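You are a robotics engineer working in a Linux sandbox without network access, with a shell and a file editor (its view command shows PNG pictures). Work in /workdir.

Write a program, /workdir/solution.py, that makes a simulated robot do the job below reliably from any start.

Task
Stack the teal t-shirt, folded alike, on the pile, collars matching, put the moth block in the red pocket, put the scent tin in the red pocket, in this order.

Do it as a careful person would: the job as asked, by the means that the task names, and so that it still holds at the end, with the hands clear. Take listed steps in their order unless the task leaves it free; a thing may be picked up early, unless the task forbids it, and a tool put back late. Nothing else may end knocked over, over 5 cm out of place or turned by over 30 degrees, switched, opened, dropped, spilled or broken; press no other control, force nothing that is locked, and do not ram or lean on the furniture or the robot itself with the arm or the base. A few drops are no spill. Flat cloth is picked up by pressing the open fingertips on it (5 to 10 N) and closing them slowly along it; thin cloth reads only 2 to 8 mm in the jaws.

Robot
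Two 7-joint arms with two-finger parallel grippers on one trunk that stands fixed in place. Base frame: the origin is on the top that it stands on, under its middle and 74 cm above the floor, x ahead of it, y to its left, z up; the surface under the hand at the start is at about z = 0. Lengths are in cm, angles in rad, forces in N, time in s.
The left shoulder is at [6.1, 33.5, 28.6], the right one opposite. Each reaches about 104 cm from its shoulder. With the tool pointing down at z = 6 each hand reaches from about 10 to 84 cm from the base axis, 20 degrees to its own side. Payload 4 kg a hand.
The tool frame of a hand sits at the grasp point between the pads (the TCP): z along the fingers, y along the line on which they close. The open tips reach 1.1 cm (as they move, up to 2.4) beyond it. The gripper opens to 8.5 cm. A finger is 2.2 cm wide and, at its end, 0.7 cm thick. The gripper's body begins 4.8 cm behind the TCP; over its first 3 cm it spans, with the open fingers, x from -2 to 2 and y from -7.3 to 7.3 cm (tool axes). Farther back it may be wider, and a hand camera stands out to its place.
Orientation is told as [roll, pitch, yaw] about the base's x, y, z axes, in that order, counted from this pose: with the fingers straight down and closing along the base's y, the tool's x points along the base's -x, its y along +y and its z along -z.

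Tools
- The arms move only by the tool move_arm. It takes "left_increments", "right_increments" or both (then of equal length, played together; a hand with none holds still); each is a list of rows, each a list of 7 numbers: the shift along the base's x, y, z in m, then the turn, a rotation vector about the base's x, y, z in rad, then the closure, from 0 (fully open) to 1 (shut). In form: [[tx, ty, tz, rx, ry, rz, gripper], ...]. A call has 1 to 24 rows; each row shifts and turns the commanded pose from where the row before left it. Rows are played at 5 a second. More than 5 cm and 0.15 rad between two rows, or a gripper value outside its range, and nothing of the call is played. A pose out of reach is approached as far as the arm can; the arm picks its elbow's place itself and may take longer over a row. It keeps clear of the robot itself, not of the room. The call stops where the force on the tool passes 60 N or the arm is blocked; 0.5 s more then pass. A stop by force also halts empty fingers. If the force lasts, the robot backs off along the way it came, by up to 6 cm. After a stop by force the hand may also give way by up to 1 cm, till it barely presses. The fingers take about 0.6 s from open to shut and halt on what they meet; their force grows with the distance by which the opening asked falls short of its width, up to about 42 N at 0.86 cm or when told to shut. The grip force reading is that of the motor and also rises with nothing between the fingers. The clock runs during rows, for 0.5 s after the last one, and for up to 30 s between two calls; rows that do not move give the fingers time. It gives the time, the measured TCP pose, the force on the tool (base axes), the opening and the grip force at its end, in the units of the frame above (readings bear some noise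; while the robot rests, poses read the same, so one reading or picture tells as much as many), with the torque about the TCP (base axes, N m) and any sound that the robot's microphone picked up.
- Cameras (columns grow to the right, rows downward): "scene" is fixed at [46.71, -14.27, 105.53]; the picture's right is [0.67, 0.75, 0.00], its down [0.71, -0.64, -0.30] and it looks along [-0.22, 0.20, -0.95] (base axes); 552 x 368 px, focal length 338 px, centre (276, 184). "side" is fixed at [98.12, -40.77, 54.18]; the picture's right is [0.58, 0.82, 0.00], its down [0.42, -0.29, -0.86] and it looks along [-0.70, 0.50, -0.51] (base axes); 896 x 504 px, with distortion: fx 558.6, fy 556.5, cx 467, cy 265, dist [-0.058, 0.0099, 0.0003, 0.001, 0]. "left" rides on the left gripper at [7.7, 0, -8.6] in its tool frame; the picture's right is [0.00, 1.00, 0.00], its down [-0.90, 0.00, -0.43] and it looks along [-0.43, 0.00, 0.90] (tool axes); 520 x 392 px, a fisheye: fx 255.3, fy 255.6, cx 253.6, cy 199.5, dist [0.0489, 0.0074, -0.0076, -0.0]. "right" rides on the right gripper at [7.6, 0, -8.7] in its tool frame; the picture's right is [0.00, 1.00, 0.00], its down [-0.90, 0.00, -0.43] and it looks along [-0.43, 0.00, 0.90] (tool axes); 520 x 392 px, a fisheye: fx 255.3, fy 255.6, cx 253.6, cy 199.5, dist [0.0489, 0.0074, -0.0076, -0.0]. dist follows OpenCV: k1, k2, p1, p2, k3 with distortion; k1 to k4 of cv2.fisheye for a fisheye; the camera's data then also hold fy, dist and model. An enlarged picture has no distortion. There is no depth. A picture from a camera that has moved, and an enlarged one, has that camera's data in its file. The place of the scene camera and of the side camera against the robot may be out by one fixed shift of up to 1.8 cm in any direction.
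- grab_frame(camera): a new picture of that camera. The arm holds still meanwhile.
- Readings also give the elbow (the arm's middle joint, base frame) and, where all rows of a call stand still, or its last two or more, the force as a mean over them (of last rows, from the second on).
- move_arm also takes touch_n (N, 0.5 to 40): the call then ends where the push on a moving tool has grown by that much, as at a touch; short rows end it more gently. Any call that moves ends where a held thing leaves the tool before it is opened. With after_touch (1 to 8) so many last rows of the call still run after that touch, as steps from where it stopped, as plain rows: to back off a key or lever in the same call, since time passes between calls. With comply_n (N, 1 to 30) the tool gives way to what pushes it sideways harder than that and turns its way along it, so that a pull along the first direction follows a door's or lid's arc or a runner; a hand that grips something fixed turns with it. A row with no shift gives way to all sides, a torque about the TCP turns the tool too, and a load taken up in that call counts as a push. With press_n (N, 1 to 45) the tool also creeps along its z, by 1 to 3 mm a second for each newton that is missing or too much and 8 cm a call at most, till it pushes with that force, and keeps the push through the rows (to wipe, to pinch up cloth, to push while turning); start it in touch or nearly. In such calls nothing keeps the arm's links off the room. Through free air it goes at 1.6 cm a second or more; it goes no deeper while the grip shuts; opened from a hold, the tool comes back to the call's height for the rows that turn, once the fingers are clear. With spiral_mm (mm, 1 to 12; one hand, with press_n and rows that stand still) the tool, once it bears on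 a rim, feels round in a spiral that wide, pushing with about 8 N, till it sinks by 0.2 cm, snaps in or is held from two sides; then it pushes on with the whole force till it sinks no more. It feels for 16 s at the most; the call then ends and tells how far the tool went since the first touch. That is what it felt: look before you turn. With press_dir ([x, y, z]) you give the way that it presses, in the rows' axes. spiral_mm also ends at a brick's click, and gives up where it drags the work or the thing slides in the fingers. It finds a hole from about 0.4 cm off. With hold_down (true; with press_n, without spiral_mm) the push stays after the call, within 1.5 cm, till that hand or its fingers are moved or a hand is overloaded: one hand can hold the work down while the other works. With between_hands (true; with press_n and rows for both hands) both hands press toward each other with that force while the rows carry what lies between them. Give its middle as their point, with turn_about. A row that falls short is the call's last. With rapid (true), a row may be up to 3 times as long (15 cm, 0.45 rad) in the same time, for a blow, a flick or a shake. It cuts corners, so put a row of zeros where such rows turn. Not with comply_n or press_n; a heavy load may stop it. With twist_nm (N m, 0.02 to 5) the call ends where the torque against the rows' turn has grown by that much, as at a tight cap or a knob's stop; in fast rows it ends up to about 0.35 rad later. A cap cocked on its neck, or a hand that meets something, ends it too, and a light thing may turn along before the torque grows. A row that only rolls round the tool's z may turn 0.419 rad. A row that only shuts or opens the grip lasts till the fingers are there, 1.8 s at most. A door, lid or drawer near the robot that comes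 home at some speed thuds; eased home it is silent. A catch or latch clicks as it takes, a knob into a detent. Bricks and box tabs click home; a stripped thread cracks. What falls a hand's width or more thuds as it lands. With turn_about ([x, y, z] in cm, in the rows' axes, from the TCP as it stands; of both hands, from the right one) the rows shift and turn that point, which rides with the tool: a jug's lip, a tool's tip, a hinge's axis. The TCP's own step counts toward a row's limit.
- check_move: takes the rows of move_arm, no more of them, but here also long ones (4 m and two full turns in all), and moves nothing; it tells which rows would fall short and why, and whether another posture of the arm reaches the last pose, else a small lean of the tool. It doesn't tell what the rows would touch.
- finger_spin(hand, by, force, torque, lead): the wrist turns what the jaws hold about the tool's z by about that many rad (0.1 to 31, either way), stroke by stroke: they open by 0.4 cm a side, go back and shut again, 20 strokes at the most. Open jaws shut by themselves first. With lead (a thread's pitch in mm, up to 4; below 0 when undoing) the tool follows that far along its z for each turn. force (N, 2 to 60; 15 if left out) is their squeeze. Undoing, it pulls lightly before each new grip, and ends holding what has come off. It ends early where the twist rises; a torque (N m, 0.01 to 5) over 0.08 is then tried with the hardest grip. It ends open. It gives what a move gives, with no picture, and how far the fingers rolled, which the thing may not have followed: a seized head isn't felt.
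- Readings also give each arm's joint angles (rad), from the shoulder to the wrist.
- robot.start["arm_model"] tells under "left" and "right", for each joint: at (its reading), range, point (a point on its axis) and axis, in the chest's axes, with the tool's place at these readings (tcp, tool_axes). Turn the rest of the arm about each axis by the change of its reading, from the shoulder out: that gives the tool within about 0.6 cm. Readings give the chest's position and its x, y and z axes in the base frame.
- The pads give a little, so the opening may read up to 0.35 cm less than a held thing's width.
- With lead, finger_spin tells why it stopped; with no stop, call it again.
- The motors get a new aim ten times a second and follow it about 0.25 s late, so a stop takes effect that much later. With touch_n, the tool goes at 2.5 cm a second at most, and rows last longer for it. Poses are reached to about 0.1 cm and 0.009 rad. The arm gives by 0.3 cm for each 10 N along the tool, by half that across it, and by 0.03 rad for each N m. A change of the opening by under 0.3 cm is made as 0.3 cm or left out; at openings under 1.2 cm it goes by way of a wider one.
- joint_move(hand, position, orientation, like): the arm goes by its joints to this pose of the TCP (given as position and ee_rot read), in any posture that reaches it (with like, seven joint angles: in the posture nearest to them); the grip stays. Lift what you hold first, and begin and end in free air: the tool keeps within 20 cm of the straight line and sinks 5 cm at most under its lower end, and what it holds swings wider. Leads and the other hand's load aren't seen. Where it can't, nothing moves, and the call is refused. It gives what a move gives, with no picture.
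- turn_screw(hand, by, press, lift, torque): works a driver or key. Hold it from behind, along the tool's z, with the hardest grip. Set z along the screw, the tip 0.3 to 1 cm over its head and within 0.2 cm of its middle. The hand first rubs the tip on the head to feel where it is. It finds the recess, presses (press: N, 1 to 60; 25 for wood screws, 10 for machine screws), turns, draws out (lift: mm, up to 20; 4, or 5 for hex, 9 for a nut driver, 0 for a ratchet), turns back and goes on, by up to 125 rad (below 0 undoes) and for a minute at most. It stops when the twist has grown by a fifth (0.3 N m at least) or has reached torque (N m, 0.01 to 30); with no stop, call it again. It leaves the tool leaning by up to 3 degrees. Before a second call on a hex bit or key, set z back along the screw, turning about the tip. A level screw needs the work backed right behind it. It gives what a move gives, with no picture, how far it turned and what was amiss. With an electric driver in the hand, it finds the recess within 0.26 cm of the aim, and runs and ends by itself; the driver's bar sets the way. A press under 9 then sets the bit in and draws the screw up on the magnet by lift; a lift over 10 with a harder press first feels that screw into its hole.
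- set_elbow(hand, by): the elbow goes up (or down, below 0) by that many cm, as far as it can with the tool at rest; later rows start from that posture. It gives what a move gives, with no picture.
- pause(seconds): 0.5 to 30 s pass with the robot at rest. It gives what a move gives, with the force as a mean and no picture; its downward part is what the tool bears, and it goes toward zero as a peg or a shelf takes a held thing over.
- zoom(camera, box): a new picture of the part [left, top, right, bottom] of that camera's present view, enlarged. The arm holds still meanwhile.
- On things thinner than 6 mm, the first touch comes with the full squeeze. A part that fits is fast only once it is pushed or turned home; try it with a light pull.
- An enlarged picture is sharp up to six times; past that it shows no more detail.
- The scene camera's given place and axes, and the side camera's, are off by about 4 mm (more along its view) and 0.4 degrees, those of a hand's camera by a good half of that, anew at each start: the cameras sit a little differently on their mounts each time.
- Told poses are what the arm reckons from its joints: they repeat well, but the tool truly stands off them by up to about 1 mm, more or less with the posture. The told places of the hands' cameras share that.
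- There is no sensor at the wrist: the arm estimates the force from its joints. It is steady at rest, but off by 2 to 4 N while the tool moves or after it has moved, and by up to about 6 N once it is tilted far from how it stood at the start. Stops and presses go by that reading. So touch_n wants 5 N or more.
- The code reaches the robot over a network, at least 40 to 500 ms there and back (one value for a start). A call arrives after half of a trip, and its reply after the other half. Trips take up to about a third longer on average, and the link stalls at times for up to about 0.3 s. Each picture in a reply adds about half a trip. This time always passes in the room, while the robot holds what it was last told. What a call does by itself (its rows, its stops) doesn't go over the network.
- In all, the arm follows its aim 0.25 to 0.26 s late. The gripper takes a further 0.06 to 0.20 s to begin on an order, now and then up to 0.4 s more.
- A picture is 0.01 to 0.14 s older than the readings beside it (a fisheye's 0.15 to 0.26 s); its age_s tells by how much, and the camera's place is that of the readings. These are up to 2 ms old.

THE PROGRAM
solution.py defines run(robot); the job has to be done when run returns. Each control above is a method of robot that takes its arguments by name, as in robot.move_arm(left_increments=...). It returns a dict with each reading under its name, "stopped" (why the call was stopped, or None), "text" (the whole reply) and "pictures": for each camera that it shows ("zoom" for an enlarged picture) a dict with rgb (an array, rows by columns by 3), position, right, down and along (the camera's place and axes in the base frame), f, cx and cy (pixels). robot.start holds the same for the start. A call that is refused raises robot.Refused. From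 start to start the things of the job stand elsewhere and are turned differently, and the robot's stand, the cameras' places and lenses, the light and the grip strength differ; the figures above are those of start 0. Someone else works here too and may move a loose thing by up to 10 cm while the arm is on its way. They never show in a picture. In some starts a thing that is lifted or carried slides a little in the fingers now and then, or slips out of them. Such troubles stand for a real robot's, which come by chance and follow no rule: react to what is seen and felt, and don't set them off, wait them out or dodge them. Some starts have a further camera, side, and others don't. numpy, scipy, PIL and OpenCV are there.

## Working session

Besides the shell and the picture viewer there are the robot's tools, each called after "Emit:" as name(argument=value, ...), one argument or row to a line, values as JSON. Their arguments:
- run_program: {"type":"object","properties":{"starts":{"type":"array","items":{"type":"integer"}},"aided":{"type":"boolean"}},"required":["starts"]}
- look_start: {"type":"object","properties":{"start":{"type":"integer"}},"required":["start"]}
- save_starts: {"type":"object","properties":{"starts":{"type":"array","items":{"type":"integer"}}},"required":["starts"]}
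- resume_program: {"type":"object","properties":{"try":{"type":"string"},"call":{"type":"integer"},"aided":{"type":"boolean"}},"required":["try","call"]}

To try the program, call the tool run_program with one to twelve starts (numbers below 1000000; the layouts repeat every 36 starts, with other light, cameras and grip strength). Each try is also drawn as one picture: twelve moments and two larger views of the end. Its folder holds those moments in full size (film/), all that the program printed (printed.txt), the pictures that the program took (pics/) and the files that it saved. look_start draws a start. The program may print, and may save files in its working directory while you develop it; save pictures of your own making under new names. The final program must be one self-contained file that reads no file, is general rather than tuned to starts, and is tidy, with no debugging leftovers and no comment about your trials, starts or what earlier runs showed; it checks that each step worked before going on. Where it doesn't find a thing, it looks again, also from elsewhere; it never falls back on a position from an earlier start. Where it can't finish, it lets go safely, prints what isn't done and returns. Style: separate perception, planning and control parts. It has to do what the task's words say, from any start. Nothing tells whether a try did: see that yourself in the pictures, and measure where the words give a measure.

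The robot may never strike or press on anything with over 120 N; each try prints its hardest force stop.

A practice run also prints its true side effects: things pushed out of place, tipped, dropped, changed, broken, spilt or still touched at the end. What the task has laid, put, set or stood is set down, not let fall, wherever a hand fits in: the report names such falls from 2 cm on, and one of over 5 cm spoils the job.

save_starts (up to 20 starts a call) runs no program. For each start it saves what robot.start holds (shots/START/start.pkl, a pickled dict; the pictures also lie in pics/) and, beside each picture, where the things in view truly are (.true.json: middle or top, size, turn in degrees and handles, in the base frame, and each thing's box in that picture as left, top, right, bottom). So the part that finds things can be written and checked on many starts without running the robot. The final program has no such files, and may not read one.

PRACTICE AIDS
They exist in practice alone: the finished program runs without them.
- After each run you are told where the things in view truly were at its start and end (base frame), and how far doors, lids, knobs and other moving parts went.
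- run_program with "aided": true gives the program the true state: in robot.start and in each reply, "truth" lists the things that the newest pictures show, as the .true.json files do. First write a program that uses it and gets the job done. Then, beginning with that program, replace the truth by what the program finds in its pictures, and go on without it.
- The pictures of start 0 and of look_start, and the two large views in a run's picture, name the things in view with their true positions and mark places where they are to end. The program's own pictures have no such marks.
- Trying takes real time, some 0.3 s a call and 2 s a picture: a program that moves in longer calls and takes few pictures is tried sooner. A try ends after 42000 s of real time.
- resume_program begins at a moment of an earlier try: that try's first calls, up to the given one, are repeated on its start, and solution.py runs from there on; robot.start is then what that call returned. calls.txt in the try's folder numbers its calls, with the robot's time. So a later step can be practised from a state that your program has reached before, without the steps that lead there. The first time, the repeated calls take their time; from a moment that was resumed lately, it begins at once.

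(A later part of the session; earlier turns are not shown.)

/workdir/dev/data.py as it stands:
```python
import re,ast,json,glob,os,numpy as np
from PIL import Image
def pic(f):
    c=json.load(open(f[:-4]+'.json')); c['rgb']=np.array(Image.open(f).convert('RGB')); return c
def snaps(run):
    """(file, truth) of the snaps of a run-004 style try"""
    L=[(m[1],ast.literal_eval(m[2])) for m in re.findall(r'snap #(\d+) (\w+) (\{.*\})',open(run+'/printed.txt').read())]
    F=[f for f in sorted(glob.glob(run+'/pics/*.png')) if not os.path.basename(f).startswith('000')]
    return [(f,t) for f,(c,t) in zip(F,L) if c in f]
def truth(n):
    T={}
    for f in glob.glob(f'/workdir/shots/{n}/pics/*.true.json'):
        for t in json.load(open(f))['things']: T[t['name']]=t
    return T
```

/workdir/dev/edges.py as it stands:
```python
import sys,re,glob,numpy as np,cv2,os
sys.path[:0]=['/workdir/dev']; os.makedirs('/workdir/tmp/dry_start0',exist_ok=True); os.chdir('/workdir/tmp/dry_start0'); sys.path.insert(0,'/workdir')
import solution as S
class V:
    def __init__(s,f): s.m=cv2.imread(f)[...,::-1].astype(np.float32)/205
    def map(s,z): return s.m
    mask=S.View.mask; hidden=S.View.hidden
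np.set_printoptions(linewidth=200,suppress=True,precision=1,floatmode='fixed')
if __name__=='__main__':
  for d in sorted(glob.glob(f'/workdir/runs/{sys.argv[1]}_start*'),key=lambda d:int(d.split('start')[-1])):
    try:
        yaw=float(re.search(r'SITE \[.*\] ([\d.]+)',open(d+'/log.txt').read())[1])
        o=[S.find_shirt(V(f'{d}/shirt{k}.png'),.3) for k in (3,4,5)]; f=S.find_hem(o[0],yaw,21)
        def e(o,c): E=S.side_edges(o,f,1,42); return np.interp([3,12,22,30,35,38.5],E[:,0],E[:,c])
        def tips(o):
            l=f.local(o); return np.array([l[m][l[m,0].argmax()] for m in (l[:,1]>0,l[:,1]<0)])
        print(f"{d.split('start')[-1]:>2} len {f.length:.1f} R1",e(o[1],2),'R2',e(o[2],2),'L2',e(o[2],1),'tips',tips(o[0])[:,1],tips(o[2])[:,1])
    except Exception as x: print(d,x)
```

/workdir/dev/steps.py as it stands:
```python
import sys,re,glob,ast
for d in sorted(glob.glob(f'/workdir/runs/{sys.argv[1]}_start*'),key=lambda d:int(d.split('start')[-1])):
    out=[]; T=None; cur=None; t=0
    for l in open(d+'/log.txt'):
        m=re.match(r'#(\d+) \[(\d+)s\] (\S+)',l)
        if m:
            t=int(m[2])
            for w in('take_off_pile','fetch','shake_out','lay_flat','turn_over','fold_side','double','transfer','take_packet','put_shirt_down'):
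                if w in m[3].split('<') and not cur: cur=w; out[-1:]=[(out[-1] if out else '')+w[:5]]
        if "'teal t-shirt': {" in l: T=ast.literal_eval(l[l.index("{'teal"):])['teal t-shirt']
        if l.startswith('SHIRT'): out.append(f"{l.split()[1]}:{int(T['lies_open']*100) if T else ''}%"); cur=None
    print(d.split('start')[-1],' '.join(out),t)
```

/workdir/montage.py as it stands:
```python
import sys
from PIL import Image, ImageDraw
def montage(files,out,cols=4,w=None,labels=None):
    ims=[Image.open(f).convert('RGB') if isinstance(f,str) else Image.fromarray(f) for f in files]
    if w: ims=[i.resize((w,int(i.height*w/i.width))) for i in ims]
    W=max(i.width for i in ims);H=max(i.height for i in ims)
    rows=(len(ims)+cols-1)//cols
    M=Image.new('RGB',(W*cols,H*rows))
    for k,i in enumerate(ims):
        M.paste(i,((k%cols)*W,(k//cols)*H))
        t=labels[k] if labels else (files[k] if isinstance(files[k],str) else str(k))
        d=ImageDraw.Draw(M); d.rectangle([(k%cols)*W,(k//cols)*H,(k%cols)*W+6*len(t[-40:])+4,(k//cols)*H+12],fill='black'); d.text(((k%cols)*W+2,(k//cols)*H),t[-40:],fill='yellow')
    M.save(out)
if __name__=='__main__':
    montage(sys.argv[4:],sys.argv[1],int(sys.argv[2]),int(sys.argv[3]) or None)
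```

Emit:
run_program(
  starts=[471,518,540,589,631,655,686,725,773,800,834,873],
  aided=true,
)

```text
start 471: the program ran to its end; ended at 723 s after 286 calls; force stops 0; side effects: duck tee is still touched; picture: runs/012_start471/film.png
truly, at the start (base frame, cm): teal t-shirt middle [47.1, 30.6, 3.2], its own corners (two of the hem, then the upper outer ends) [[44.8, 38.3, 0.1], [47.3, 31.4, 0.1], [38.6, 23.6, 0.1], [53.3, 37.8, 0.1]], the middle of its top edge [46.8, 22.0, 0.5], 21% lying open; moth block middle [21.4, -38.2, 1.5], turned 15.0 degrees; red pocket top [55.6, -22.8, 0.6], turned 89.0 degrees; scent tin middle [23.7, -46.9, 1.6], turned 15.0 degrees; folded orange t-shirt middle [55.4, -38.1, 3.7], turned 89.0 degrees; linen tray middle [55.4, -34.3, 1.6], turned 89.0 degrees; folded blue t-shirt middle [55.2, -37.5, 1.6], turned 88.0 degrees; long dish middle [22.6, -42.6, 0.6], turned 15.0 degrees
truly, at the end (base frame, cm): teal t-shirt middle [48.0, -9.9, 29.8], its own corners (two of the hem, then the upper outer ends) [[63.7, -7.5, 9.0], [32.5, -6.9, 10.2], [27.2, -13.3, 41.8], [65.8, -10.3, 39.7]], the middle of its top edge [49.7, -14.3, 32.8], 22% lying open; moth block middle [21.4, -38.2, 1.5], turned 15.0 degrees; red pocket top [55.6, -22.8, 0.6], turned 89.0 degrees; scent tin middle [23.7, -46.9, 1.6], turned 15.0 degrees
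The t-shirt is not stacked neatly: redo on purpose.
RuntimeError('time cap')
                                         ^^^^^^^^^^^^^^^^^^^^^^^^^^^^^^
RuntimeError: time cap

start 518: the program ran to its end; ended at 701 s after 299 calls; force stops 0; side effects: duck tee is still touched; picture: runs/012_start518/film.png
truly, at the start (base frame, cm): teal t-shirt middle [33.6, 39.1, 3.2], its own corners (two of the hem, then the upper outer ends) [[31.3, 46.7, 0.1], [33.8, 39.9, 0.1], [25.1, 32.0, 0.1], [39.8, 46.3, 0.1]], the middle of its top edge [33.4, 30.4, 0.5], 21% lying open; moth block middle [16.5, -19.0, 1.5], turned -102.0 degrees; red pocket top [44.2, -19.6, 0.6], turned 82.0 degrees; scent tin middle [7.7, -17.1, 1.6], turned -102.0 degrees; linen tray middle [42.6, -31.0, 1.6], turned 82.0 degrees; folded orange t-shirt middle [42.1, -34.7, 3.7], turned 82.0 degrees; folded blue t-shirt middle [42.0, -33.6, 1.6], turned 81.0 degrees
truly, at the end (base frame, cm): teal t-shirt middle [36.5, 6.2, 0.6], its own corners (two of the hem, then the upper outer ends) [[15.4, 20.8, 0.9], [43.4, 28.1, 0.3], [63.1, 1.3, 0.6], [17.4, -4.1, 0.1]], the middle of its top edge [43.1, -2.3, 0.2], 80% lying open; moth block middle [16.5, -19.0, 1.5], turned -102.0 degrees; red pocket top [44.2, -19.6, 0.6], turned 82.0 degrees; scent tin middle [7.7, -17.1, 1.6], turned -102.0 degrees; boat leaflet middle [34.2, 32.6, -22.2], turned 90.0 degrees; marking chalk middle [40.3, 5.3, -22.9], turned 90.0 degrees; brass thimble middle [40.3, -0.7, -23.0], turned 90.0 degrees; long dish middle [12.1, -18.0, 0.6], turned -102.0 degrees; pin cushion middle [40.7, -7.2, -22.8], turned 90.0 degrees
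The t-shirt is not stacked neatly: redo on purpose.
RuntimeError('time cap')
                                         ^^^^^^^^^^^^^^^^^^^^^^^^^^^^^^
RuntimeError: time cap

start 540: the program ran to its end; ended at 783 s after 349 calls; force stops 0; side effects: none; picture: runs/012_start540/film.png
truly, at the start (base frame, cm): teal t-shirt middle [43.9, 45.5, 3.2], its own corners (two of the hem, then the upper outer ends) [[45.9, 53.2, 0.1], [44.4, 46.1, 0.1], [33.0, 43.9, 0.1], [52.9, 48.3, 0.1]], the middle of its top edge [39.1, 38.3, 0.5], 20% lying open; moth block middle [25.6, -16.8, 1.5], turned -180.0 degrees; red pocket top [51.9, -8.9, 0.6], turned 91.0 degrees; scent tin middle [25.5, -7.8, 1.6], turned -180.0 degrees; long dish middle [25.6, -12.3, 0.6], turned -180.0 degrees; linen tray middle [52.1, -20.4, 1.6], turned 91.0 degrees; folded orange t-shirt middle [52.2, -24.1, 3.7], turned 92.0 degrees; folded blue t-shirt middle [51.9, -23.7, 1.6], turned 90.0 degrees
truly, at the end (base frame, cm): teal t-shirt middle [52.6, -23.7, 5.9], its own corners (two of the hem, then the upper outer ends) [[45.3, -27.1, 6.7], [45.0, -20.6, 5.8], [52.1, -17.6, 5.6], [47.6, -22.4, 5.3]], the middle of its top edge [40.4, -23.6, 4.9], 30% lying open; moth block middle [54.7, -8.3, 1.7], turned -89.0 degrees; red pocket top [51.9, -8.9, 0.6], turned 91.0 degrees; scent tin middle [45.6, -8.3, 1.8], turned -143.0 degrees; folded orange t-shirt middle [52.3, -24.2, 3.7], turned 91.0 degrees; linen tray middle [52.1, -20.4, 1.6], turned 91.0 degrees; folded blue t-shirt middle [51.9, -23.7, 1.6], turned 90.0 degrees; long dish middle [25.6, -12.3, 0.6], turned -180.0 degrees
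The t-shirt is not stacked neatly: redo on purpose.
Done.

start 589: the program ran to its end; ended at 731 s after 291 calls; force stops 0; side effects: duck tee is still touched; picture: runs/012_start589/film.png
truly, at the start (base frame, cm): teal t-shirt middle [49.3, 42.5, 3.2], its own corners (two of the hem, then the upper outer ends) [[50.9, 50.3, 0.1], [49.8, 43.1, 0.1], [38.5, 40.2, 0.1], [58.1, 45.9, 0.1]], the middle of its top edge [45.0, 34.9, 0.5], 21% lying open; moth block middle [21.3, -30.2, 1.5], turned 1.0 degrees; red pocket top [44.1, -27.8, 0.6], turned 110.0 degrees; scent tin middle [21.5, -39.2, 1.6], turned 1.0 degrees; folded orange t-shirt middle [49.5, -42.1, 3.7], turned 111.0 degrees; linen tray middle [48.1, -38.6, 1.6], turned 110.0 degrees; folded blue t-shirt middle [49.1, -41.7, 1.6], turned 110.0 degrees; long dish middle [21.4, -34.7, 0.6], turned 1.0 degrees
truly, at the end (base frame, cm): teal t-shirt middle [35.2, -47.6, 19.5], its own corners (two of the hem, then the upper outer ends) [[37.1, -49.7, 9.8], [34.2, -44.7, 11.6], [33.1, -43.8, 19.0], [38.3, -50.5, 21.3]], the middle of its top edge [32.6, -47.5, 7.4], 10% lying open; moth block middle [21.3, -30.2, 1.5], turned 1.0 degrees; red pocket top [44.1, -27.8, 0.6], turned 110.0 degrees; scent tin middle [21.5, -39.2, 1.6], turned 1.0 degrees; folded orange t-shirt middle [49.5, -42.1, 3.7], turned 111.0 degrees; long dish middle [21.4, -34.7, 0.6], turned 1.0 degrees; folded blue t-shirt middle [49.1, -41.7, 1.6], turned 110.0 degrees; linen tray middle [48.1, -38.6, 1.6], turned 110.0 degrees
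The t-shirt is not stacked neatly: redo on purpose.
RuntimeError('time cap')
                                         ^^^^^^^^^^^^^^^^^^^^^^^^^^^^^^
RuntimeError: time cap

start 631: the program ran to its end; ended at 782 s after 347 calls; force stops 0; side effects: none; picture: runs/012_start631/film.png
truly, at the start (base frame, cm): teal t-shirt middle [49.8, 51.6, 3.2], its own corners (two of the hem, then the upper outer ends) [[51.4, 59.4, 0.1], [50.3, 52.2, 0.1], [39.0, 49.3, 0.1], [58.7, 54.9, 0.1]], the middle of its top edge [45.5, 44.1, 0.5], 21% lying open; moth block middle [16.7, -12.7, 1.5], turned 105.0 degrees; red pocket top [48.1, -7.7, 0.6], turned 92.0 degrees; scent tin middle [25.4, -10.4, 1.6], turned 105.0 degrees; long dish middle [21.0, -11.5, 0.6], turned 105.0 degrees; linen tray middle [48.5, -19.2, 1.6], turned 92.0 degrees; folded orange t-shirt middle [48.7, -23.0, 3.7], turned 93.0 degrees; folded blue t-shirt middle [48.3, -22.7, 1.6], turned 91.0 degrees
truly, at the end (base frame, cm): teal t-shirt middle [49.6, -23.6, 5.9], its own corners (two of the hem, then the upper outer ends) [[40.5, -26.6, 5.2], [41.1, -21.4, 5.8], [48.5, -18.4, 6.0], [50.3, -25.9, 6.1]], the middle of its top edge [37.5, -24.8, 4.9], 30% lying open; moth block middle [51.2, -8.0, 1.7], turned 92.0 degrees; red pocket top [48.1, -7.7, 0.6], turned 92.0 degrees; scent tin middle [42.2, -8.2, 1.8], turned 147.0 degrees; folded orange t-shirt middle [48.7, -23.0, 3.7], turned 92.0 degrees; linen tray middle [48.5, -19.2, 1.6], turned 92.0 degrees; folded blue t-shirt middle [48.3, -22.7, 1.6], turned 91.0 degrees; long dish middle [21.0, -11.5, 0.6], turned 105.0 degrees
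The t-shirt is not stacked neatly: redo on purpose.
Done.

start 655: the program ran to its end; ended at 744 s after 324 calls; force stops 0; side effects: duck tee is still touched; picture: runs/012_start655/film.png
truly, at the start (base frame, cm): teal t-shirt middle [43.1, 36.7, 3.2], its own corners (two of the hem, then the upper outer ends) [[42.7, 44.6, 0.1], [43.5, 37.4, 0.1], [33.2, 31.8, 0.1], [50.9, 42.2, 0.1]], the middle of its top edge [40.8, 28.3, 0.5], 21% lying open; moth block middle [16.7, -18.7, 1.5], turned 79.0 degrees; red pocket top [49.2, -22.7, 0.6], turned 97.0 degrees; scent tin middle [25.6, -20.4, 1.6], turned 79.0 degrees; linen tray middle [50.7, -34.1, 1.6], turned 97.0 degrees; long dish middle [21.2, -19.6, 0.6], turned 79.0 degrees; folded orange t-shirt middle [51.2, -37.9, 3.7], turned 98.0 degrees; folded blue t-shirt middle [50.7, -37.9, 1.6], turned 96.0 degrees
truly, at the end (base frame, cm): teal t-shirt middle [52.7, -38.2, 5.9], its own corners (two of the hem, then the upper outer ends) [[43.8, -42.4, 5.2], [43.0, -35.4, 5.5], [54.4, -30.5, 6.2], [47.1, -36.3, 5.3]], the middle of its top edge [40.7, -41.7, 4.9], 29% lying open; moth block middle [16.7, -18.7, 1.5], turned 79.0 degrees; red pocket top [49.2, -22.7, 0.6], turned 97.0 degrees; scent tin middle [25.6, -20.4, 1.6], turned 79.0 degrees; folded orange t-shirt middle [51.2, -37.9, 3.7], turned 97.0 degrees; folded blue t-shirt middle [50.8, -38.0, 1.6], turned 96.0 degrees; linen tray middle [50.7, -34.1, 1.6], turned 97.0 degrees
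The t-shirt is not stacked neatly: redo on purpose.
The t-shirt is not stacked neatly: its edges do not match those of the pile.
RuntimeError('time cap')
                                         ^^^^^^^^^^^^^^^^^^^^^^^^^^^^^^
RuntimeError: time cap

start 686: the program ran to its end; ended at 716 s after 288 calls; force stops 0; side effects: duck tee is still touched; picture: runs/012_start686/film.png
truly, at the start (base frame, cm): teal t-shirt middle [43.0, 53.0, 3.2], its own corners (two of the hem, then the upper outer ends) [[43.6, 60.9, 0.1], [43.4, 53.6, 0.1], [32.5, 49.4, 0.1], [51.4, 57.4, 0.1]], the middle of its top edge [39.6, 45.0, 0.5], 21% lying open; moth block middle [19.2, -26.5, 1.5], turned 145.0 degrees; red pocket top [53.9, -10.2, 0.6], turned 81.0 degrees; scent tin middle [24.4, -19.1, 1.6], turned 145.0 degrees; folded orange t-shirt middle [51.5, -25.3, 3.7], turned 81.0 degrees; linen tray middle [52.0, -21.6, 1.6], turned 81.0 degrees; folded blue t-shirt middle [51.4, -24.1, 1.6], turned 80.0 degrees; long dish middle [21.8, -22.8, 0.6], turned 145.0 degrees
truly, at the end (base frame, cm): teal t-shirt middle [64.2, 27.9, 23.7], its own corners (two of the hem, then the upper outer ends) [[70.7, 12.2, 44.8], [58.8, 41.3, 44.8], [55.3, 42.7, 12.3], [71.7, 10.9, 11.3]], the middle of its top edge [64.5, 28.3, 4.2], 11% lying open; moth block middle [19.2, -26.5, 1.5], turned 145.0 degrees; red pocket top [53.8, -10.2, 0.6], turned 81.0 degrees; scent tin middle [24.4, -19.1, 1.6], turned 145.0 degrees
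Trying again: dropped on purpose.
Trying again: the fingers caught only some layers of the fold.
RuntimeError('time cap')
                                         ^^^^^^^^^^^^^^^^^^^^^^^^^^^^^^
RuntimeError: time cap

start 725: the program ran to its end; ended at 593 s after 255 calls; force stops 0; side effects: none; picture: runs/012_start725/film.png
truly, at the start (base frame, cm): teal t-shirt middle [52.2, 41.8, 3.2], its own corners (two of the hem, then the upper outer ends) [[50.1, 49.5, 0.1], [52.4, 42.5, 0.1], [43.4, 35.0, 0.1], [58.6, 48.7, 0.1]], the middle of its top edge [51.6, 33.1, 0.5], 20% lying open; moth block middle [31.8, -34.8, 1.5], turned -173.0 degrees; red pocket top [52.4, -23.8, 0.6], turned 91.0 degrees; scent tin middle [30.6, -25.9, 1.6], turned -173.0 degrees; long dish middle [31.2, -30.3, 0.6], turned -173.0 degrees; folded orange t-shirt middle [52.8, -39.1, 3.7], turned 92.0 degrees; linen tray middle [52.7, -35.3, 1.6], turned 91.0 degrees; folded blue t-shirt middle [52.5, -38.7, 1.6], turned 91.0 degrees
truly, at the end (base frame, cm): teal t-shirt middle [53.0, -39.5, 5.9], its own corners (two of the hem, then the upper outer ends) [[43.3, -44.1, 5.7], [45.0, -35.9, 5.5], [49.9, -37.8, 5.5], [53.6, -38.9, 6.6]], the middle of its top edge [41.7, -40.6, 4.9], 28% lying open; moth block middle [55.2, -23.7, 1.7], turned -89.0 degrees; red pocket top [52.4, -23.8, 0.6], turned 91.0 degrees; scent tin middle [46.2, -23.6, 1.8], turned -99.0 degrees; folded orange t-shirt middle [52.8, -39.1, 3.7], turned 92.0 degrees; linen tray middle [52.7, -35.3, 1.6], turned 91.0 degrees; folded blue t-shirt middle [52.5, -38.7, 1.6], turned 91.0 degrees; long dish middle [31.2, -30.3, 0.6], turned -173.0 degrees
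Trying again: dropped on purpose.
Done.

start 773: the program ran to its end; ended at 616 s after 269 calls; force stops 0; side effects: none; picture: runs/012_start773/film.png
truly, at the start (base frame, cm): teal t-shirt middle [38.4, 45.4, 3.2], its own corners (two of the hem, then the upper outer ends) [[36.6, 53.1, 0.1], [38.7, 46.1, 0.1], [29.6, 38.8, 0.1], [45.1, 52.1, 0.1]], the middle of its top edge [37.7, 36.7, 0.5], 21% lying open; moth block middle [23.3, -11.8, 1.5], turned -2.0 degrees; red pocket top [49.7, -8.5, 0.6], turned 77.0 degrees; scent tin middle [23.1, -20.8, 1.6], turned -2.0 degrees; folded orange t-shirt middle [46.2, -23.4, 3.7], turned 77.0 degrees; linen tray middle [47.0, -19.7, 1.6], turned 77.0 degrees; folded blue t-shirt middle [46.2, -22.5, 1.6], turned 76.0 degrees; long dish middle [23.2, -16.3, 0.6], turned -2.0 degrees
truly, at the end (base frame, cm): teal t-shirt middle [46.3, -23.7, 6.0], its own corners (two of the hem, then the upper outer ends) [[36.5, -26.5, 5.7], [38.7, -20.2, 5.7], [45.4, -20.9, 6.3], [45.8, -24.7, 5.4]], the middle of its top edge [35.0, -21.1, 4.9], 28% lying open; moth block middle [52.3, -9.1, 1.7], turned 77.0 degrees; red pocket top [49.7, -8.5, 0.6], turned 77.0 degrees; scent tin middle [43.7, -6.8, 1.8], turned 40.0 degrees; folded orange t-shirt middle [46.2, -23.4, 3.7], turned 77.0 degrees; linen tray middle [47.0, -19.7, 1.6], turned 77.0 degrees; folded blue t-shirt middle [46.2, -22.5, 1.6], turned 76.0 degrees; long dish middle [23.2, -16.3, 0.6], turned -2.0 degrees
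Trying again: dropped on purpose.
Done.

start 800: the program ran to its end; ended at 486 s after 213 calls; force stops 0; side effects: none; picture: runs/012_start800/film.png
truly, at the start (base frame, cm): teal t-shirt middle [43.7, 27.3, 3.2], its own corners (two of the hem, then the upper outer ends) [[45.4, 35.0, 0.1], [44.2, 27.8, 0.1], [32.8, 25.2, 0.1], [52.6, 30.5, 0.1]], the middle of its top edge [39.2, 19.8, 0.5], 20% lying open; moth block middle [20.4, -35.4, 1.5], turned 22.0 degrees; red pocket top [50.8, -37.4, 0.6], turned 93.0 degrees; scent tin middle [23.8, -43.8, 1.6], turned 22.0 degrees; folded orange t-shirt middle [51.7, -52.6, 3.7], turned 94.0 degrees; linen tray middle [51.4, -48.9, 1.6], turned 93.0 degrees; folded blue t-shirt middle [51.3, -52.4, 1.6], turned 93.0 degrees; long dish middle [22.1, -39.6, 0.6], turned 22.0 degrees
truly, at the end (base frame, cm): teal t-shirt middle [53.1, -52.2, 6.0], its own corners (two of the hem, then the upper outer ends) [[43.9, -57.3, 5.7], [46.2, -48.9, 5.7], [49.4, -55.3, 5.6], [52.6, -51.0, 5.7]], the middle of its top edge [41.9, -53.5, 4.9], 27% lying open; moth block middle [53.6, -36.9, 1.7], turned 93.0 degrees; red pocket top [50.8, -37.4, 0.6], turned 93.0 degrees; scent tin middle [44.6, -37.4, 1.8], turned 145.0 degrees; folded orange t-shirt middle [51.7, -52.6, 3.7], turned 94.0 degrees; linen tray middle [51.4, -48.9, 1.6], turned 93.0 degrees; folded blue t-shirt middle [51.3, -52.4, 1.6], turned 93.0 degrees; long dish middle [22.1, -39.6, 0.6], turned 22.0 degrees
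Trying again: dropped on purpose.
Done.

start 834: the program ran to its end; ended at 759 s after 288 calls; force stops 0; side effects: none; picture: runs/012_start834/film.png
truly, at the start (base frame, cm): teal t-shirt middle [40.9, 29.0, 3.2], its own corners (two of the hem, then the upper outer ends) [[39.5, 36.8, 0.1], [41.1, 29.7, 0.1], [31.6, 23.0, 0.1], [47.9, 35.4, 0.1]], the middle of its top edge [39.5, 20.4, 0.5], 21% lying open; moth block middle [25.7, -43.4, 1.5], turned 179.0 degrees; red pocket top [54.5, -20.9, 0.6], turned 85.0 degrees; scent tin middle [25.9, -34.4, 1.6], turned 179.0 degrees; folded orange t-shirt middle [53.2, -36.1, 3.7], turned 85.0 degrees; folded blue t-shirt middle [53.1, -35.2, 1.6], turned 84.0 degrees; linen tray middle [53.5, -32.3, 1.6], turned 85.0 degrees; long dish middle [25.8, -38.9, 0.6], turned 179.0 degrees
truly, at the end (base frame, cm): teal t-shirt middle [53.9, -35.9, 5.9], its own corners (two of the hem, then the upper outer ends) [[43.0, -38.1, 5.4], [44.5, -31.0, 5.7], [58.0, -33.9, 5.9], [49.1, -32.9, 5.2]], the middle of its top edge [42.3, -34.1, 4.9], 29% lying open; moth block middle [25.7, -43.4, 1.5], turned 179.0 degrees; red pocket top [54.5, -20.9, 0.6], turned 85.0 degrees; scent tin middle [25.9, -34.4, 1.6], turned 179.0 degrees; folded orange t-shirt middle [53.2, -36.1, 3.7], turned 85.0 degrees; folded blue t-shirt middle [53.1, -35.2, 1.6], turned 84.0 degrees; linen tray middle [53.5, -32.3, 1.6], turned 85.0 degrees; long dish middle [25.8, -38.9, 0.6], turned 179.0 degrees
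Trying again: dropped on purpose.
RuntimeError('time cap')
                                         ^^^^^^^^^^^^^^^^^^^^^^^^^^^^^^
RuntimeError: time cap

start 873: the program ran to its end; ended at 701 s after 271 calls; force stops 0; side effects: duck tee is still touched; picture: runs/012_start873/film.png
truly, at the start (base frame, cm): teal t-shirt middle [35.9, 39.0, 3.2], its own corners (two of the hem, then the upper outer ends) [[36.4, 46.9, 0.1], [36.3, 39.6, 0.1], [25.5, 35.3, 0.1], [44.2, 43.5, 0.1]], the middle of its top edge [32.6, 31.0, 0.5], 21% lying open; moth block middle [7.5, -12.6, 1.5], turned 70.0 degrees; red pocket top [40.3, -18.4, 0.6], turned 95.0 degrees; scent tin middle [15.9, -15.7, 1.6], turned 70.0 degrees; linen tray middle [41.3, -29.8, 1.6], turned 95.0 degrees; folded orange t-shirt middle [41.7, -33.6, 3.7], turned 96.0 degrees; folded blue t-shirt middle [41.3, -33.5, 1.6], turned 95.0 degrees; long dish middle [11.7, -14.2, 0.6], turned 70.0 degrees
truly, at the end (base frame, cm): teal t-shirt middle [61.5, 29.7, 23.2], its own corners (two of the hem, then the upper outer ends) [[53.1, 43.6, 45.3], [68.4, 14.7, 44.5], [69.1, 13.3, 9.4], [53.3, 45.4, 9.9]], the middle of its top edge [60.3, 29.2, 3.2], 12% lying open; moth block middle [7.5, -12.6, 1.5], turned 70.0 degrees; red pocket top [40.3, -18.4, 0.6], turned 95.0 degrees; scent tin middle [15.9, -15.7, 1.6], turned 70.0 degrees
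Trying again: dropped on purpose.
RuntimeError('time cap')
                                         ^^^^^^^^^^^^^^^^^^^^^^^^^^^^^^
RuntimeError: time cap
```

```bash
cd /workdir; python3 dev/true.py 012 | grep patt | cut -c1-185; grep -H MISFITS runs/012_*/log.txt | grep patted | sed 's/Frame.*width=18.9)//' | cut -c1-200; python3 dev/steps.py 012 | cut -c1-400; python3 dev/edges.py 012
```

```text
471 patt [[-9.9, -8.5], [-9.8, 9.0], [11.0, -7.7], [11.2, 8.7]] W 17.5 16.4 neck [-10.2, 0.3] lowz 5.7 | pile err [-0.3, 0.1] -0.0 22.9 18.9 tab 21.9x17.9 0.73 0.81
518 patt [[-9.6, -8.8], [-10.5, 9.8], [11.0, -8.0], [10.1, 8.3]] W 18.7 16.3 neck [-11.1, -1.0] lowz 5.0 | pile err [-0.3, 0.1] -0.01 22.9 18.9 tab 22.0x17.0 0.32 0.28 0.53 0.63
540 patt [[-10.4, -8.7], [-10.1, 9.3], [9.8, -8.6], [10.6, 8.2]] W 18.0 16.9 neck [-11.1, 0.2] lowz 5.3 | pile err [-0.5, 0.2] -0.02 22.9 18.9 tab 21.8x17.4 0.32 0.36 0.68 0.72
540 patt [[-9.9, -9.9], [-10.6, 9.4], [9.9, -9.3], [10.8, 8.9]] W 19.2 18.2 neck [-11.8, 0.9] lowz 5.2 | pile err [-0.5, 0.2] -0.02 22.9 18.9 tab 22.7x18.5 0.32 0.36 0.68 0.72 0.72 0.76
589 patt [[-9.2, -10.1], [-9.8, 7.6], [11.4, -8.3], [10.8, 7.8]] W 17.7 16.2 neck [-10.5, -1.3] lowz 5.1 | pile err [-0.0, -0.1] -0.01 22.9 18.9 tab 21.8x17.0 0.72 0.72
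631 patt [[-9.7, -10.1], [-10.9, 7.4], [11.0, -8.0], [10.1, 8.1]] W 17.5 16.1 neck [-11.1, -2.1] lowz 5.5 | pile err [-0.1, -0.2] -0.02 22.9 18.9 tab 21.9x16.4 0.32 0.24 0.43 0.52
631 patt [[-9.4, -10.8], [-9.2, 9.1], [11.2, -9.4], [10.6, 8.3]] W 19.9 17.7 neck [-11.3, -1.2] lowz 5.0 | pile err [-0.1, -0.4] -0.02 22.9 18.9 tab 22.5x18.5 0.32 0.24 0.43 0.52 0.32 0
655 patt [[-7.7, -10.6], [-10.2, 7.5], [12.0, -8.2], [11.2, 8.2]] W 18.1 16.5 neck [-10.0, -1.2] lowz 5.3 | pile err [-0.1, 0.0] -0.01 22.9 18.9 tab 22.0x17.7 0.31 0.24 0.68 0.68
655 patt [[-6.7, -11.1], [-11.3, 5.5], [11.7, -8.2], [9.2, 9.8]] W 16.6 18.0 neck [-11.1, -2.2] lowz 5.2 | pile err [-0.1, 0.0] -0.01 22.9 18.9 tab 23.2x18.4 0.31 0.24 0.68 0.68 0.27 0.
725 patt [[-10.7, -8.5], [-10.0, 9.5], [9.7, -8.7], [10.7, 8.0]] W 18.0 16.8 neck [-11.1, -1.1] lowz 4.6 | pile err [-0.3, 0.0] -0.01 22.9 18.9 tab 21.1x17.4 0.32 0.32 0.69 0.71
773 patt [[-10.9, -8.6], [-11.2, 8.4], [10.3, -8.8], [10.4, 7.8]] W 17.0 16.6 neck [-11.4, -0.3] lowz 5.1 | pile err [-0.3, -0.3] -0.01 22.9 18.9 tab 21.5x16.7 0.32 0.36 0.72 0.68
800 patt [[-9.5, -8.9], [-8.8, 10.1], [11.3, -8.1], [11.5, 8.3]] W 19.0 16.4 neck [-9.8, -0.2] lowz 5.0 | pile err [-0.1, 0.3] -0.01 22.9 18.9 tab 22.1x17.0 0.32 0.29 0.72 0.67
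834 patt [[-9.6, -9.3], [-9.2, 9.9], [9.9, -9.0], [9.9, 9.1]] W 19.2 18.1 neck [-11.0, 1.0] lowz 4.5 | pile err [-0.3, 0.2] -0.01 22.9 18.9 tab 21.7x18.6 0.61 0.65 0.19 0.23 0.65 0.68
runs/012_start471/log.txt:MISFITS patted  (array([-1. ,  0. , -0.6,  0.3]), 363, None)
runs/012_start518/log.txt:MISFITS patted  (array([ 0.1, -0.5,  0. ,  0.4]), 372, None)
runs/012_start540/log.txt:MISFITS patted  (array([-0.2, -0.9, -0. ,  0.3]), 370, None)
runs/012_start540/log.txt:MISFITS patted  (array([-0. , -0.5,  0.8,  1.1]), 411, None)
runs/012_start589/log.txt:MISFITS patted  (array([-0.8, -0.1,  0.7, -1.1]), 359, None)
runs/012_start631/log.txt:MISFITS patted  (array([ 0.5, -0.3,  1. , -1.4]), 369, None)
runs/012_start631/log.txt:MISFITS patted  (array([ 0.1, -0.1,  1.8,  0.1]), 415, None)
runs/012_start655/log.txt:MISFITS patted  (array([-0.6,  0.7,  1.3, -1.1]), 369, None)
runs/012_start655/log.txt:MISFITS patted  (array([0.2, 0.4, 1.9, 0.6]), 411, None)
runs/012_start725/log.txt:MISFITS patted  (array([-0. , -0.8, -0.1, -0.2]), 366, None)
runs/012_start773/log.txt:MISFITS patted  (array([ 0.2, -0.8,  0.5, -0.6]), 379, None)
runs/012_start800/log.txt:MISFITS patted  (array([-0.9,  0.5, -0.1,  0.5]), 371, None)
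runs/012_start834/log.txt:MISFITS patted  (array([-0.3, -0.6,  0.5,  0.4]), 382, None)
471 1:21%shake 2:64%lay_f 3:95%fold_ 4:73%fold_ 5:50%doubl 6:27%trans 7:24%fetch 8:35%fetch 9:34%shake 10:41%shake 11:72%shake 12:52%shake 13:72%lay_f 14:93%shake 12026
518 1:21%shake 2:61%lay_f 3:93%fold_ 4:69%fold_ 5:48%doubl 6:26%trans 7:27%fetch 8:40%fetch 9:36%shake 10:47%shake 11:45%shake 12:51%shake 13:69%shake 14:61%lay_f 15:82%lay_f 12050
540 1:20%shake 2:64%lay_f 3:94%fold_ 4:71%fold_ 5:50%doubl 6:27%trans 7:25%fetch 8:36%fetch 9:33%shake 10:47%shake 11:83%lay_f 12:92%fold_ 13:71%fold_ 14:52%doubl 15:28%trans 11863
589 1:21%shake 2:63%lay_f 3:94%fold_ 4:71%fold_ 5:49%doubl 6:26%trans 7:23%fetch 8:37%fetch 9:33%shake 10:47%shake 11:77%lay_f 12:92%fold_ 13:69%fold_ 14:49%doubl 15:28%trans 12009
631 1:21%shake 2:64%lay_f 3:93%fold_ 4:69%fold_ 5:48%doubl 6:26%trans 7:25%fetch 8:39%fetch 9:37%shake 10:47%shake 11:71%lay_f 12:91%fold_ 13:71%fold_ 14:51%doubl 15:28%trans 11995
655 1:21%shake 2:64%lay_f 3:92%fold_ 4:71%fold_ 5:49%doubl 6:27%trans 7:26%fetch 8:40%fetch 9:42%shake 10:53%shake 11:87%lay_f 12:91%fold_ 13:69%fold_ 14:50%doubl 15:28%trans 12037
686 1:21%shake 2:32%fetch 3:35%shake 4:42%shake 5:80%lay_f 6:91%fold_ 7:70%fold_ 8:51%doubl 9:31%trans 10:31%fetch 11:28%fetch 12:47%shake 13:60%shake 14:68%lay_f 15:95%shake 16:71%lay_f 12014
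725 1:20%shake 2:34%fetch 3:39%shake 4:65%shake 5:68%lay_f 6:93%shake 7:73%lay_f 8:92%fold_ 9:72%fold_ 10:50%doubl 11:27%trans 9728
773 1:21%shake 2:63%lay_f 3:42%fetch 4:41%shake 5:51%shake 6:64%lay_f 7:91%shake 8:69%lay_f 9:93%fold_ 10:71%fold_ 11:48%doubl 12:25%trans 9240
800 1:20%shake 2:64%lay_f 3:45%fetch 4:37%shake 5:69%lay_f 6:94%fold_ 7:71%fold_ 8:48%doubl 9:26%trans 7127
834 1:21%shake 2:64%lay_f 3:94%fold_ 4:72%fold_ 5:51%doubl 6:28%trans 7:30%fetch 8:46%fetch 9:37%shake 10:60%shake 11:85%lay_f 12:98%fold_ 13:75%fold_ 14:52%doubl 15:28%trans 12006
873 1:21%shake 2:62%lay_f 3:97%fold_ 4:71%fold_ 5:49%doubl 6:26%trans 7:27%fetch 8:38%fetch 9:41%shake 10:56%shake 11:63%lay_f 12:96%shake 13:75%shake 14:82%shake 15:68%lay_f 12018
471 len 42.6 R1 [-8.9 -8.9 -8.7 -8.3 -8.3 -8.0] R2 [-8.9 -8.9 -8.6 -8.2 -8.1 -7.9] L2 [8.0 8.3 8.2 8.0 7.9 7.6] tips [ 4.6 -5.5] [ 4.9 -5.4]
518 len 42.2 R1 [-7.9 -8.0 -7.2 -6.6 -6.4 -6.3] R2 [-7.5 -7.8 -7.2 -6.6 -6.6 -6.3] L2 [8.6 8.5 8.5 8.4 8.7 8.6] tips [ 4.8 -3.6] [ 5.4 -3.6]
540 len 41.8 R1 [-8.4 -8.6 -8.2 -7.9 -7.7 -7.8] R2 [-8.2 -8.5 -8.0 -7.9 -7.7 -7.7] L2 [8.2 8.4 8.5 8.3 8.3 8.0] tips [ 5.0 -4.3] [ 5.2 -4.2]
589 len 42.7 R1 [-8.4 -8.7 -7.9 -7.4 -7.3 -7.2] R2 [-8.2 -8.5 -7.8 -7.4 -7.3 -7.2] L2 [8.3 8.3 8.1 8.0 8.1 8.0] tips [ 5.1 -4.8] [ 5.1 -5.0]
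631 len 42.6 R1 [-7.4 -7.9 -7.6 -7.3 -7.2 -6.9] R2 [-7.1 -7.7 -7.4 -7.1 -7.2 -6.9] L2 [8.7 8.7 8.4 8.0 8.1 7.9] tips [ 5.3 -4.7] [ 5.1 -5.0]
655 len 41.7 R1 [-8.7 -8.8 -8.1 -7.6 -7.5 -7.4] R2 [-8.5 -8.6 -8.0 -7.6 -7.4 -7.3] L2 [8.9 8.5 8.1 8.1 8.2 7.8] tips [ 5.6 -4.3] [ 5.6 -4.7]
/workdir/runs/012_start686 'NoneType' object has no attribute 'length'
/workdir/runs/012_start725 'NoneType' object has no attribute 'length'
/workdir/runs/012_start773 'NoneType' object has no attribute 'length'
/workdir/runs/012_start800 'NoneType' object has no attribute 'length'
834 len 42.8 R1 [-8.6 -8.7 -8.5 -8.5 -8.5 -8.4] R2 [-8.7 -8.8 -8.5 -8.5 -8.6 -8.6] L2 [8.8 9.0 8.5 8.3 8.4 8.1] tips [ 5.3 -4.1] [ 5.1 -5.1]
873 len 42.5 R1 [-8.4 -8.0 -8.2 -8.0 -8.0 -8.0] R2 [-8.2 -8.0 -8.1 -7.9 -8.0 -8.0] L2 [8.0 8.2 8.0 7.9 7.9 7.6] tips [ 4.9 -5.1] [ 5.0 -5.3]
```

```bash
cd /workdir; ls runs/012_*/patted*_zoom.png | grep -v low; python3 montage.py tmp/m1.png 5 360 $(ls runs/012_*/patted*_zoom.png | grep -v low); cat dev/seq.py
```

```text
runs/012_start471/patted_zoom.png
runs/012_start518/patted_zoom.png
runs/012_start540/patted_zoom.png
runs/012_start540/pattedb_zoom.png
runs/012_start589/patted_zoom.png
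runs/012_start631/patted_zoom.png
runs/012_start631/pattedb_zoom.png
runs/012_start655/patted_zoom.png
runs/012_start655/pattedb_zoom.png
runs/012_start725/patted_zoom.png
runs/012_start773/patted_zoom.png
runs/012_start800/patted_zoom.png
runs/012_start834/patted_zoom.png
import sys,glob,cv2,numpy as np
run=sys.argv[1]; k0,k1=int(sys.argv[2]),int(sys.argv[3]); rows=[]
for s in sys.argv[4:]:
    row=[]
    for k in range(k0,k1+1):
        im=cv2.imread(f'/workdir/runs/{run}_start{s}/shirt{k}.png')
        im=np.zeros((400,420,3),np.uint8) if im is None else im[25:425,330:750][::-1,::-1].copy()
        im=cv2.resize(im,(196,187),interpolation=cv2.INTER_AREA); cv2.putText(im,f'{s}:{k}',(2,12),0,.45,(0,0,255),1); row.append(im)
    rows.append(np.hstack(row))
cv2.imwrite('/workdir/tmp/m2.png',np.vstack(rows))
```

View /workdir/tmp/m1.png

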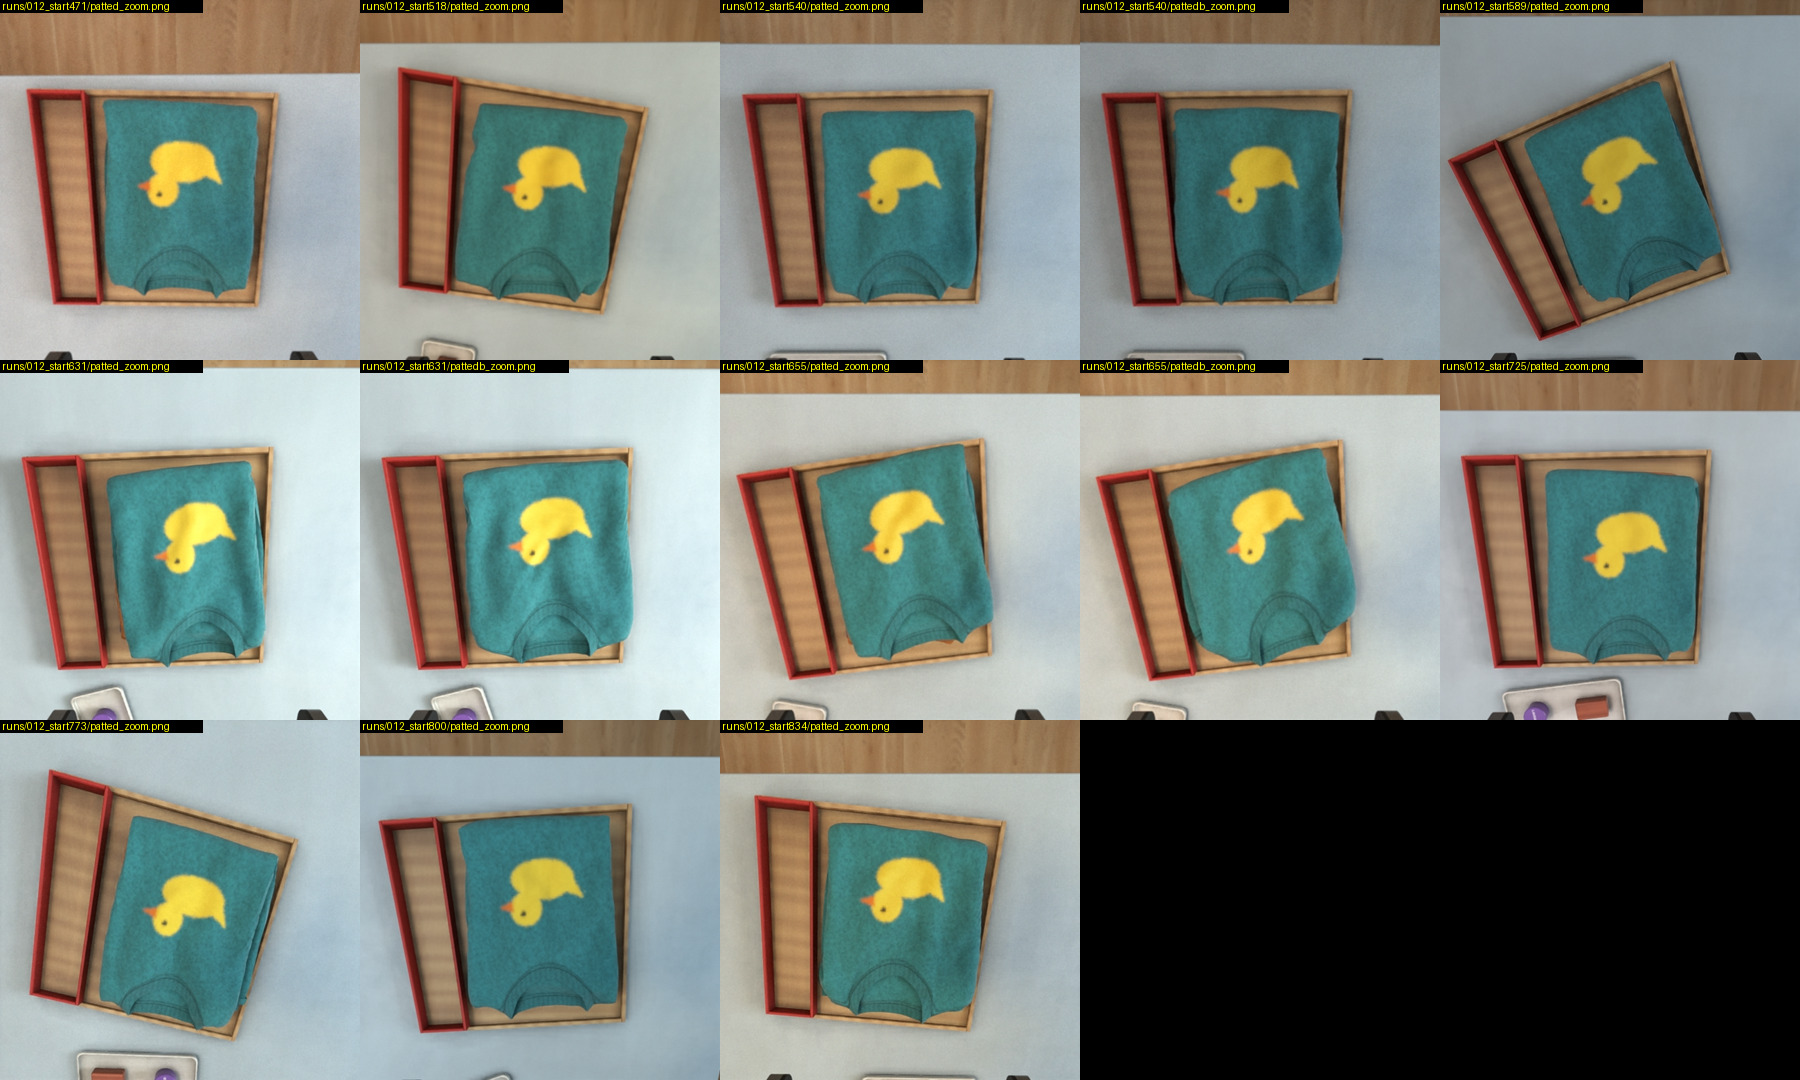

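```bash
cd /workdir; python3 dev/seq.py 012 7 15 686 471 518 873 834 655; cp tmp/m2.png tmp/m3.png; python3 dev/seq.py 012 2 10 725 773 800 686; grep -n -A22 "HOOK packet" runs/012_start686/log.txt | cut -c1-300 | grep -v grab_frame
```

```text
185:HOOK packet
187-#154 [6368s] _zoom<_hook<transfer zoom real 3 {'camera': 'left', 'box': [122, 0, 382, 259]} {'teal t-shirt': {'centre': [26.9, 10.8, 1.3], 'corners': [[13.3, 13.8, 1.0], [20.8, -2.1, 2.1], [39.0, 6.7, 2.4], [32.1, 22.4, 1.8]], 'top_z': 4.3, 'own_corners': [[20.8, 4.3, 0.9], [18.4, 9.3, 0.8], [23
188-#155 [6384s] swing<park<look_down joint_move real 16 sim 5.6   | l [32.8 36.0 38.3] w 8.51 g 0.0 F [-1.0 1.5 -1.6] q [-0.3 -0.2 -0.1 1.8 -0.0 1.4 0.2]
189-#156 [6389s] look_down<transfer<fold_and_stack move_arm real 5 sim 1.5   | r [32.7 -36.0 39.4] w 8.51 g 0.0 F [0.9 -0.7 -0.4] q [-0.3 -0.2 -0.1 1.8 -0.0 1.5 0.2]
190-#157 [6398s] swing<look_down<transfer joint_move real 9 sim 2.6   | r [46.9 -21.6 40.3] w 8.51 g 0.0 F [0.3 -1.0 0.6] q [0.3 0.2 0.0 1.4 0.0 1.5 -0.3]
192-#159 [6440s] swing<take_cloth<take_packet joint_move real 39 sim 9.9   | l [25.3 21.8 16.4] w 8.51 g 0.0 F [-0.2 1.0 0.0] q [0.9 0.1 0.3 2.3 0.0 0.8 -2.7]
193-#160 [6459s] swing<take_cloth<take_packet joint_move real 19 sim 5.5   | r [37.9 8.1 16.4] w 8.51 g 0.0 F [-0.5 0.5 -0.9] q [1.0 0.6 0.1 1.5 -0.1 1.1 -1.8]
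194-#161 [6464s] take_cloth<take_packet<transfer move_arm real 5 sim 1.4   | l [25.2 21.8 8.4] w 4.79 g 0.0 F [-0.3 0.5 0.0] q [0.9 0.3 0.4 2.4 -0.1 0.5 -2.6] | r [37.8 8.0 8.4] w 4.84 g 0.0 F [0.7 -0.3 -0.2] q [1.0 0.7 0.1 1.6 -0.1 0.9 -1.8]
197-#164 [6504s] pinch<take_cloth<take_packet move_arm real 34 sim 2.1   | l [25.2 21.9 3.7] w 4.79 g 0.1 F [0.9 2.7 0.7] q [0.8 0.5 0.2 2.5 -0.2 0.3 -2.5] | r [37.9 8.1 3.5] w 4.87 g 0.4 F [0.4 0.5 0.0] q [0.9 0.8 0.1 1.6 -0.1 0.8 -1.8]
198-#165 [6711s] pinch<take_cloth<take_packet move_arm real 207 sim 2.5   | l [23.4 20.7 2.7] w 0.39 g 7.2 F [4.0 2.9 5.8] q [0.8 0.5 0.2 2.5 -0.3 0.2 -2.5] | r [36.3 7.1 3.2] w 0.73 g 19.6 F [2.4 1.1 7.6] q [1.0 0.8 0.1 1.7 -0.1 0.7 -1.8]
199-#166 [6815s] carry<take_packet<transfer move_arm real 104 sim 1.2   | l [21.9 20.2 7.2] w 0.39 g 7.2 F [-0.3 0.9 1.0] q [0.9 0.4 0.3 2.5 -0.2 0.4 -2.6] | r [35.0 5.8 6.9] w 0.67 g 18.7 F [-0.8 -1.6 -1.1] q [1.0 0.7 0.1 1.7 -0.1 0.8 -1.8]
200-#167 [6893s] take_packet<transfer<fold_and_stack move_arm real 78 sim 1.0   | l [23.8 21.0 3.6] w 0.39 g 6.5 F [0.6 1.0 1.1] q [0.8 0.5 0.3 2.5 -0.3 0.3 -2.5] | r [36.7 7.5 4.2] w 0.67 g 18.8 F [0.0 -1.0 -0.1] q [1.0 0.8 0.1 1.6 -0.1 0.7 -1.8]
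201-#168 [7001s] release<release_fold<take_packet move_arm real 108 sim 2.3   | l [28.0 23.8 12.0] w 4.96 g 0.1 F [1.0 0.9 -2.6] q [0.9 0.3 0.5 2.3 -0.1 0.7 -2.5] | r [40.9 10.1 12.5] w 4.96 g 0.1 F [0.7 -0.4 -1.2] q [0.9 0.7 0.1 1.4 -0.1 1.0 -1.8]
202-#169 [7007s] let_go<put_shirt_down<fold_and_stack move_arm real 6 sim 1.8   | l [28.0 23.8 12.0] w 6.47 g 0.2 F [1.0 0.9 -2.5] q [0.9 0.3 0.5 2.3 -0.1 0.7 -2.5] | r [40.9 10.1 12.4] w 6.47 g 0.0 F [0.7 -0.4 -1.3] q [0.9 0.7 0.1 1.4 -0.1 1.0 -1.8]
203-#170 [7011s] rise<let_go<put_shirt_down move_arm real 4 sim 1.2   | l [28.0 23.8 18.4] w 6.47 g 0.0 F [-0.8 1.4 -2.7] q [0.9 0.1 0.5 2.2 0.0 0.9 -2.6] | r [40.9 10.2 18.4] w 6.47 g 0.1 F [1.4 -0.5 -1.3] q [0.9 0.7 0.1 1.3 -0.1 1.2 -1.8]
204-#171 [7032s] swing<park<look_down joint_move real 21 sim 6.7   | r [32.7 -36.0 38.4] w 6.47 g 0.0 F [0.1 -0.2 -0.7] q [-0.3 -0.2 -0.1 1.8 -0.0 1.4 0.2]
205-#172 [7035s] look_down<see_shirt<_see_shirt move_arm real 3 sim 1.0   | l [28.0 23.7 19.4] w 8.51 g 0.0 F [0.4 2.1 -0.5] q [0.9 0.1 0.5 2.2 0.0 1.0 -2.6]
206-#173 [7053s] swing<look_down<see_shirt joint_move real 18 sim 5.7   | l [21.5 10.6 46.4] w 8.51 g 0.1 F [-0.3 -2.0 -2.3] q [0.7 -0.1 -0.3 1.5 0.1 1.7 -1.0][ WARN:0@0.232] global loadsave.cpp:275 findDecoder imread_('/workdir/runs/012_start471/shirt15.png'): can't open/read file: check file path/integrity
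[ WARN:0@0.344] global loadsave.cpp:275 findDecoder imread_('/workdir/runs/012_start800/shirt10.png'): can't open/read file: check file path/integrity
```

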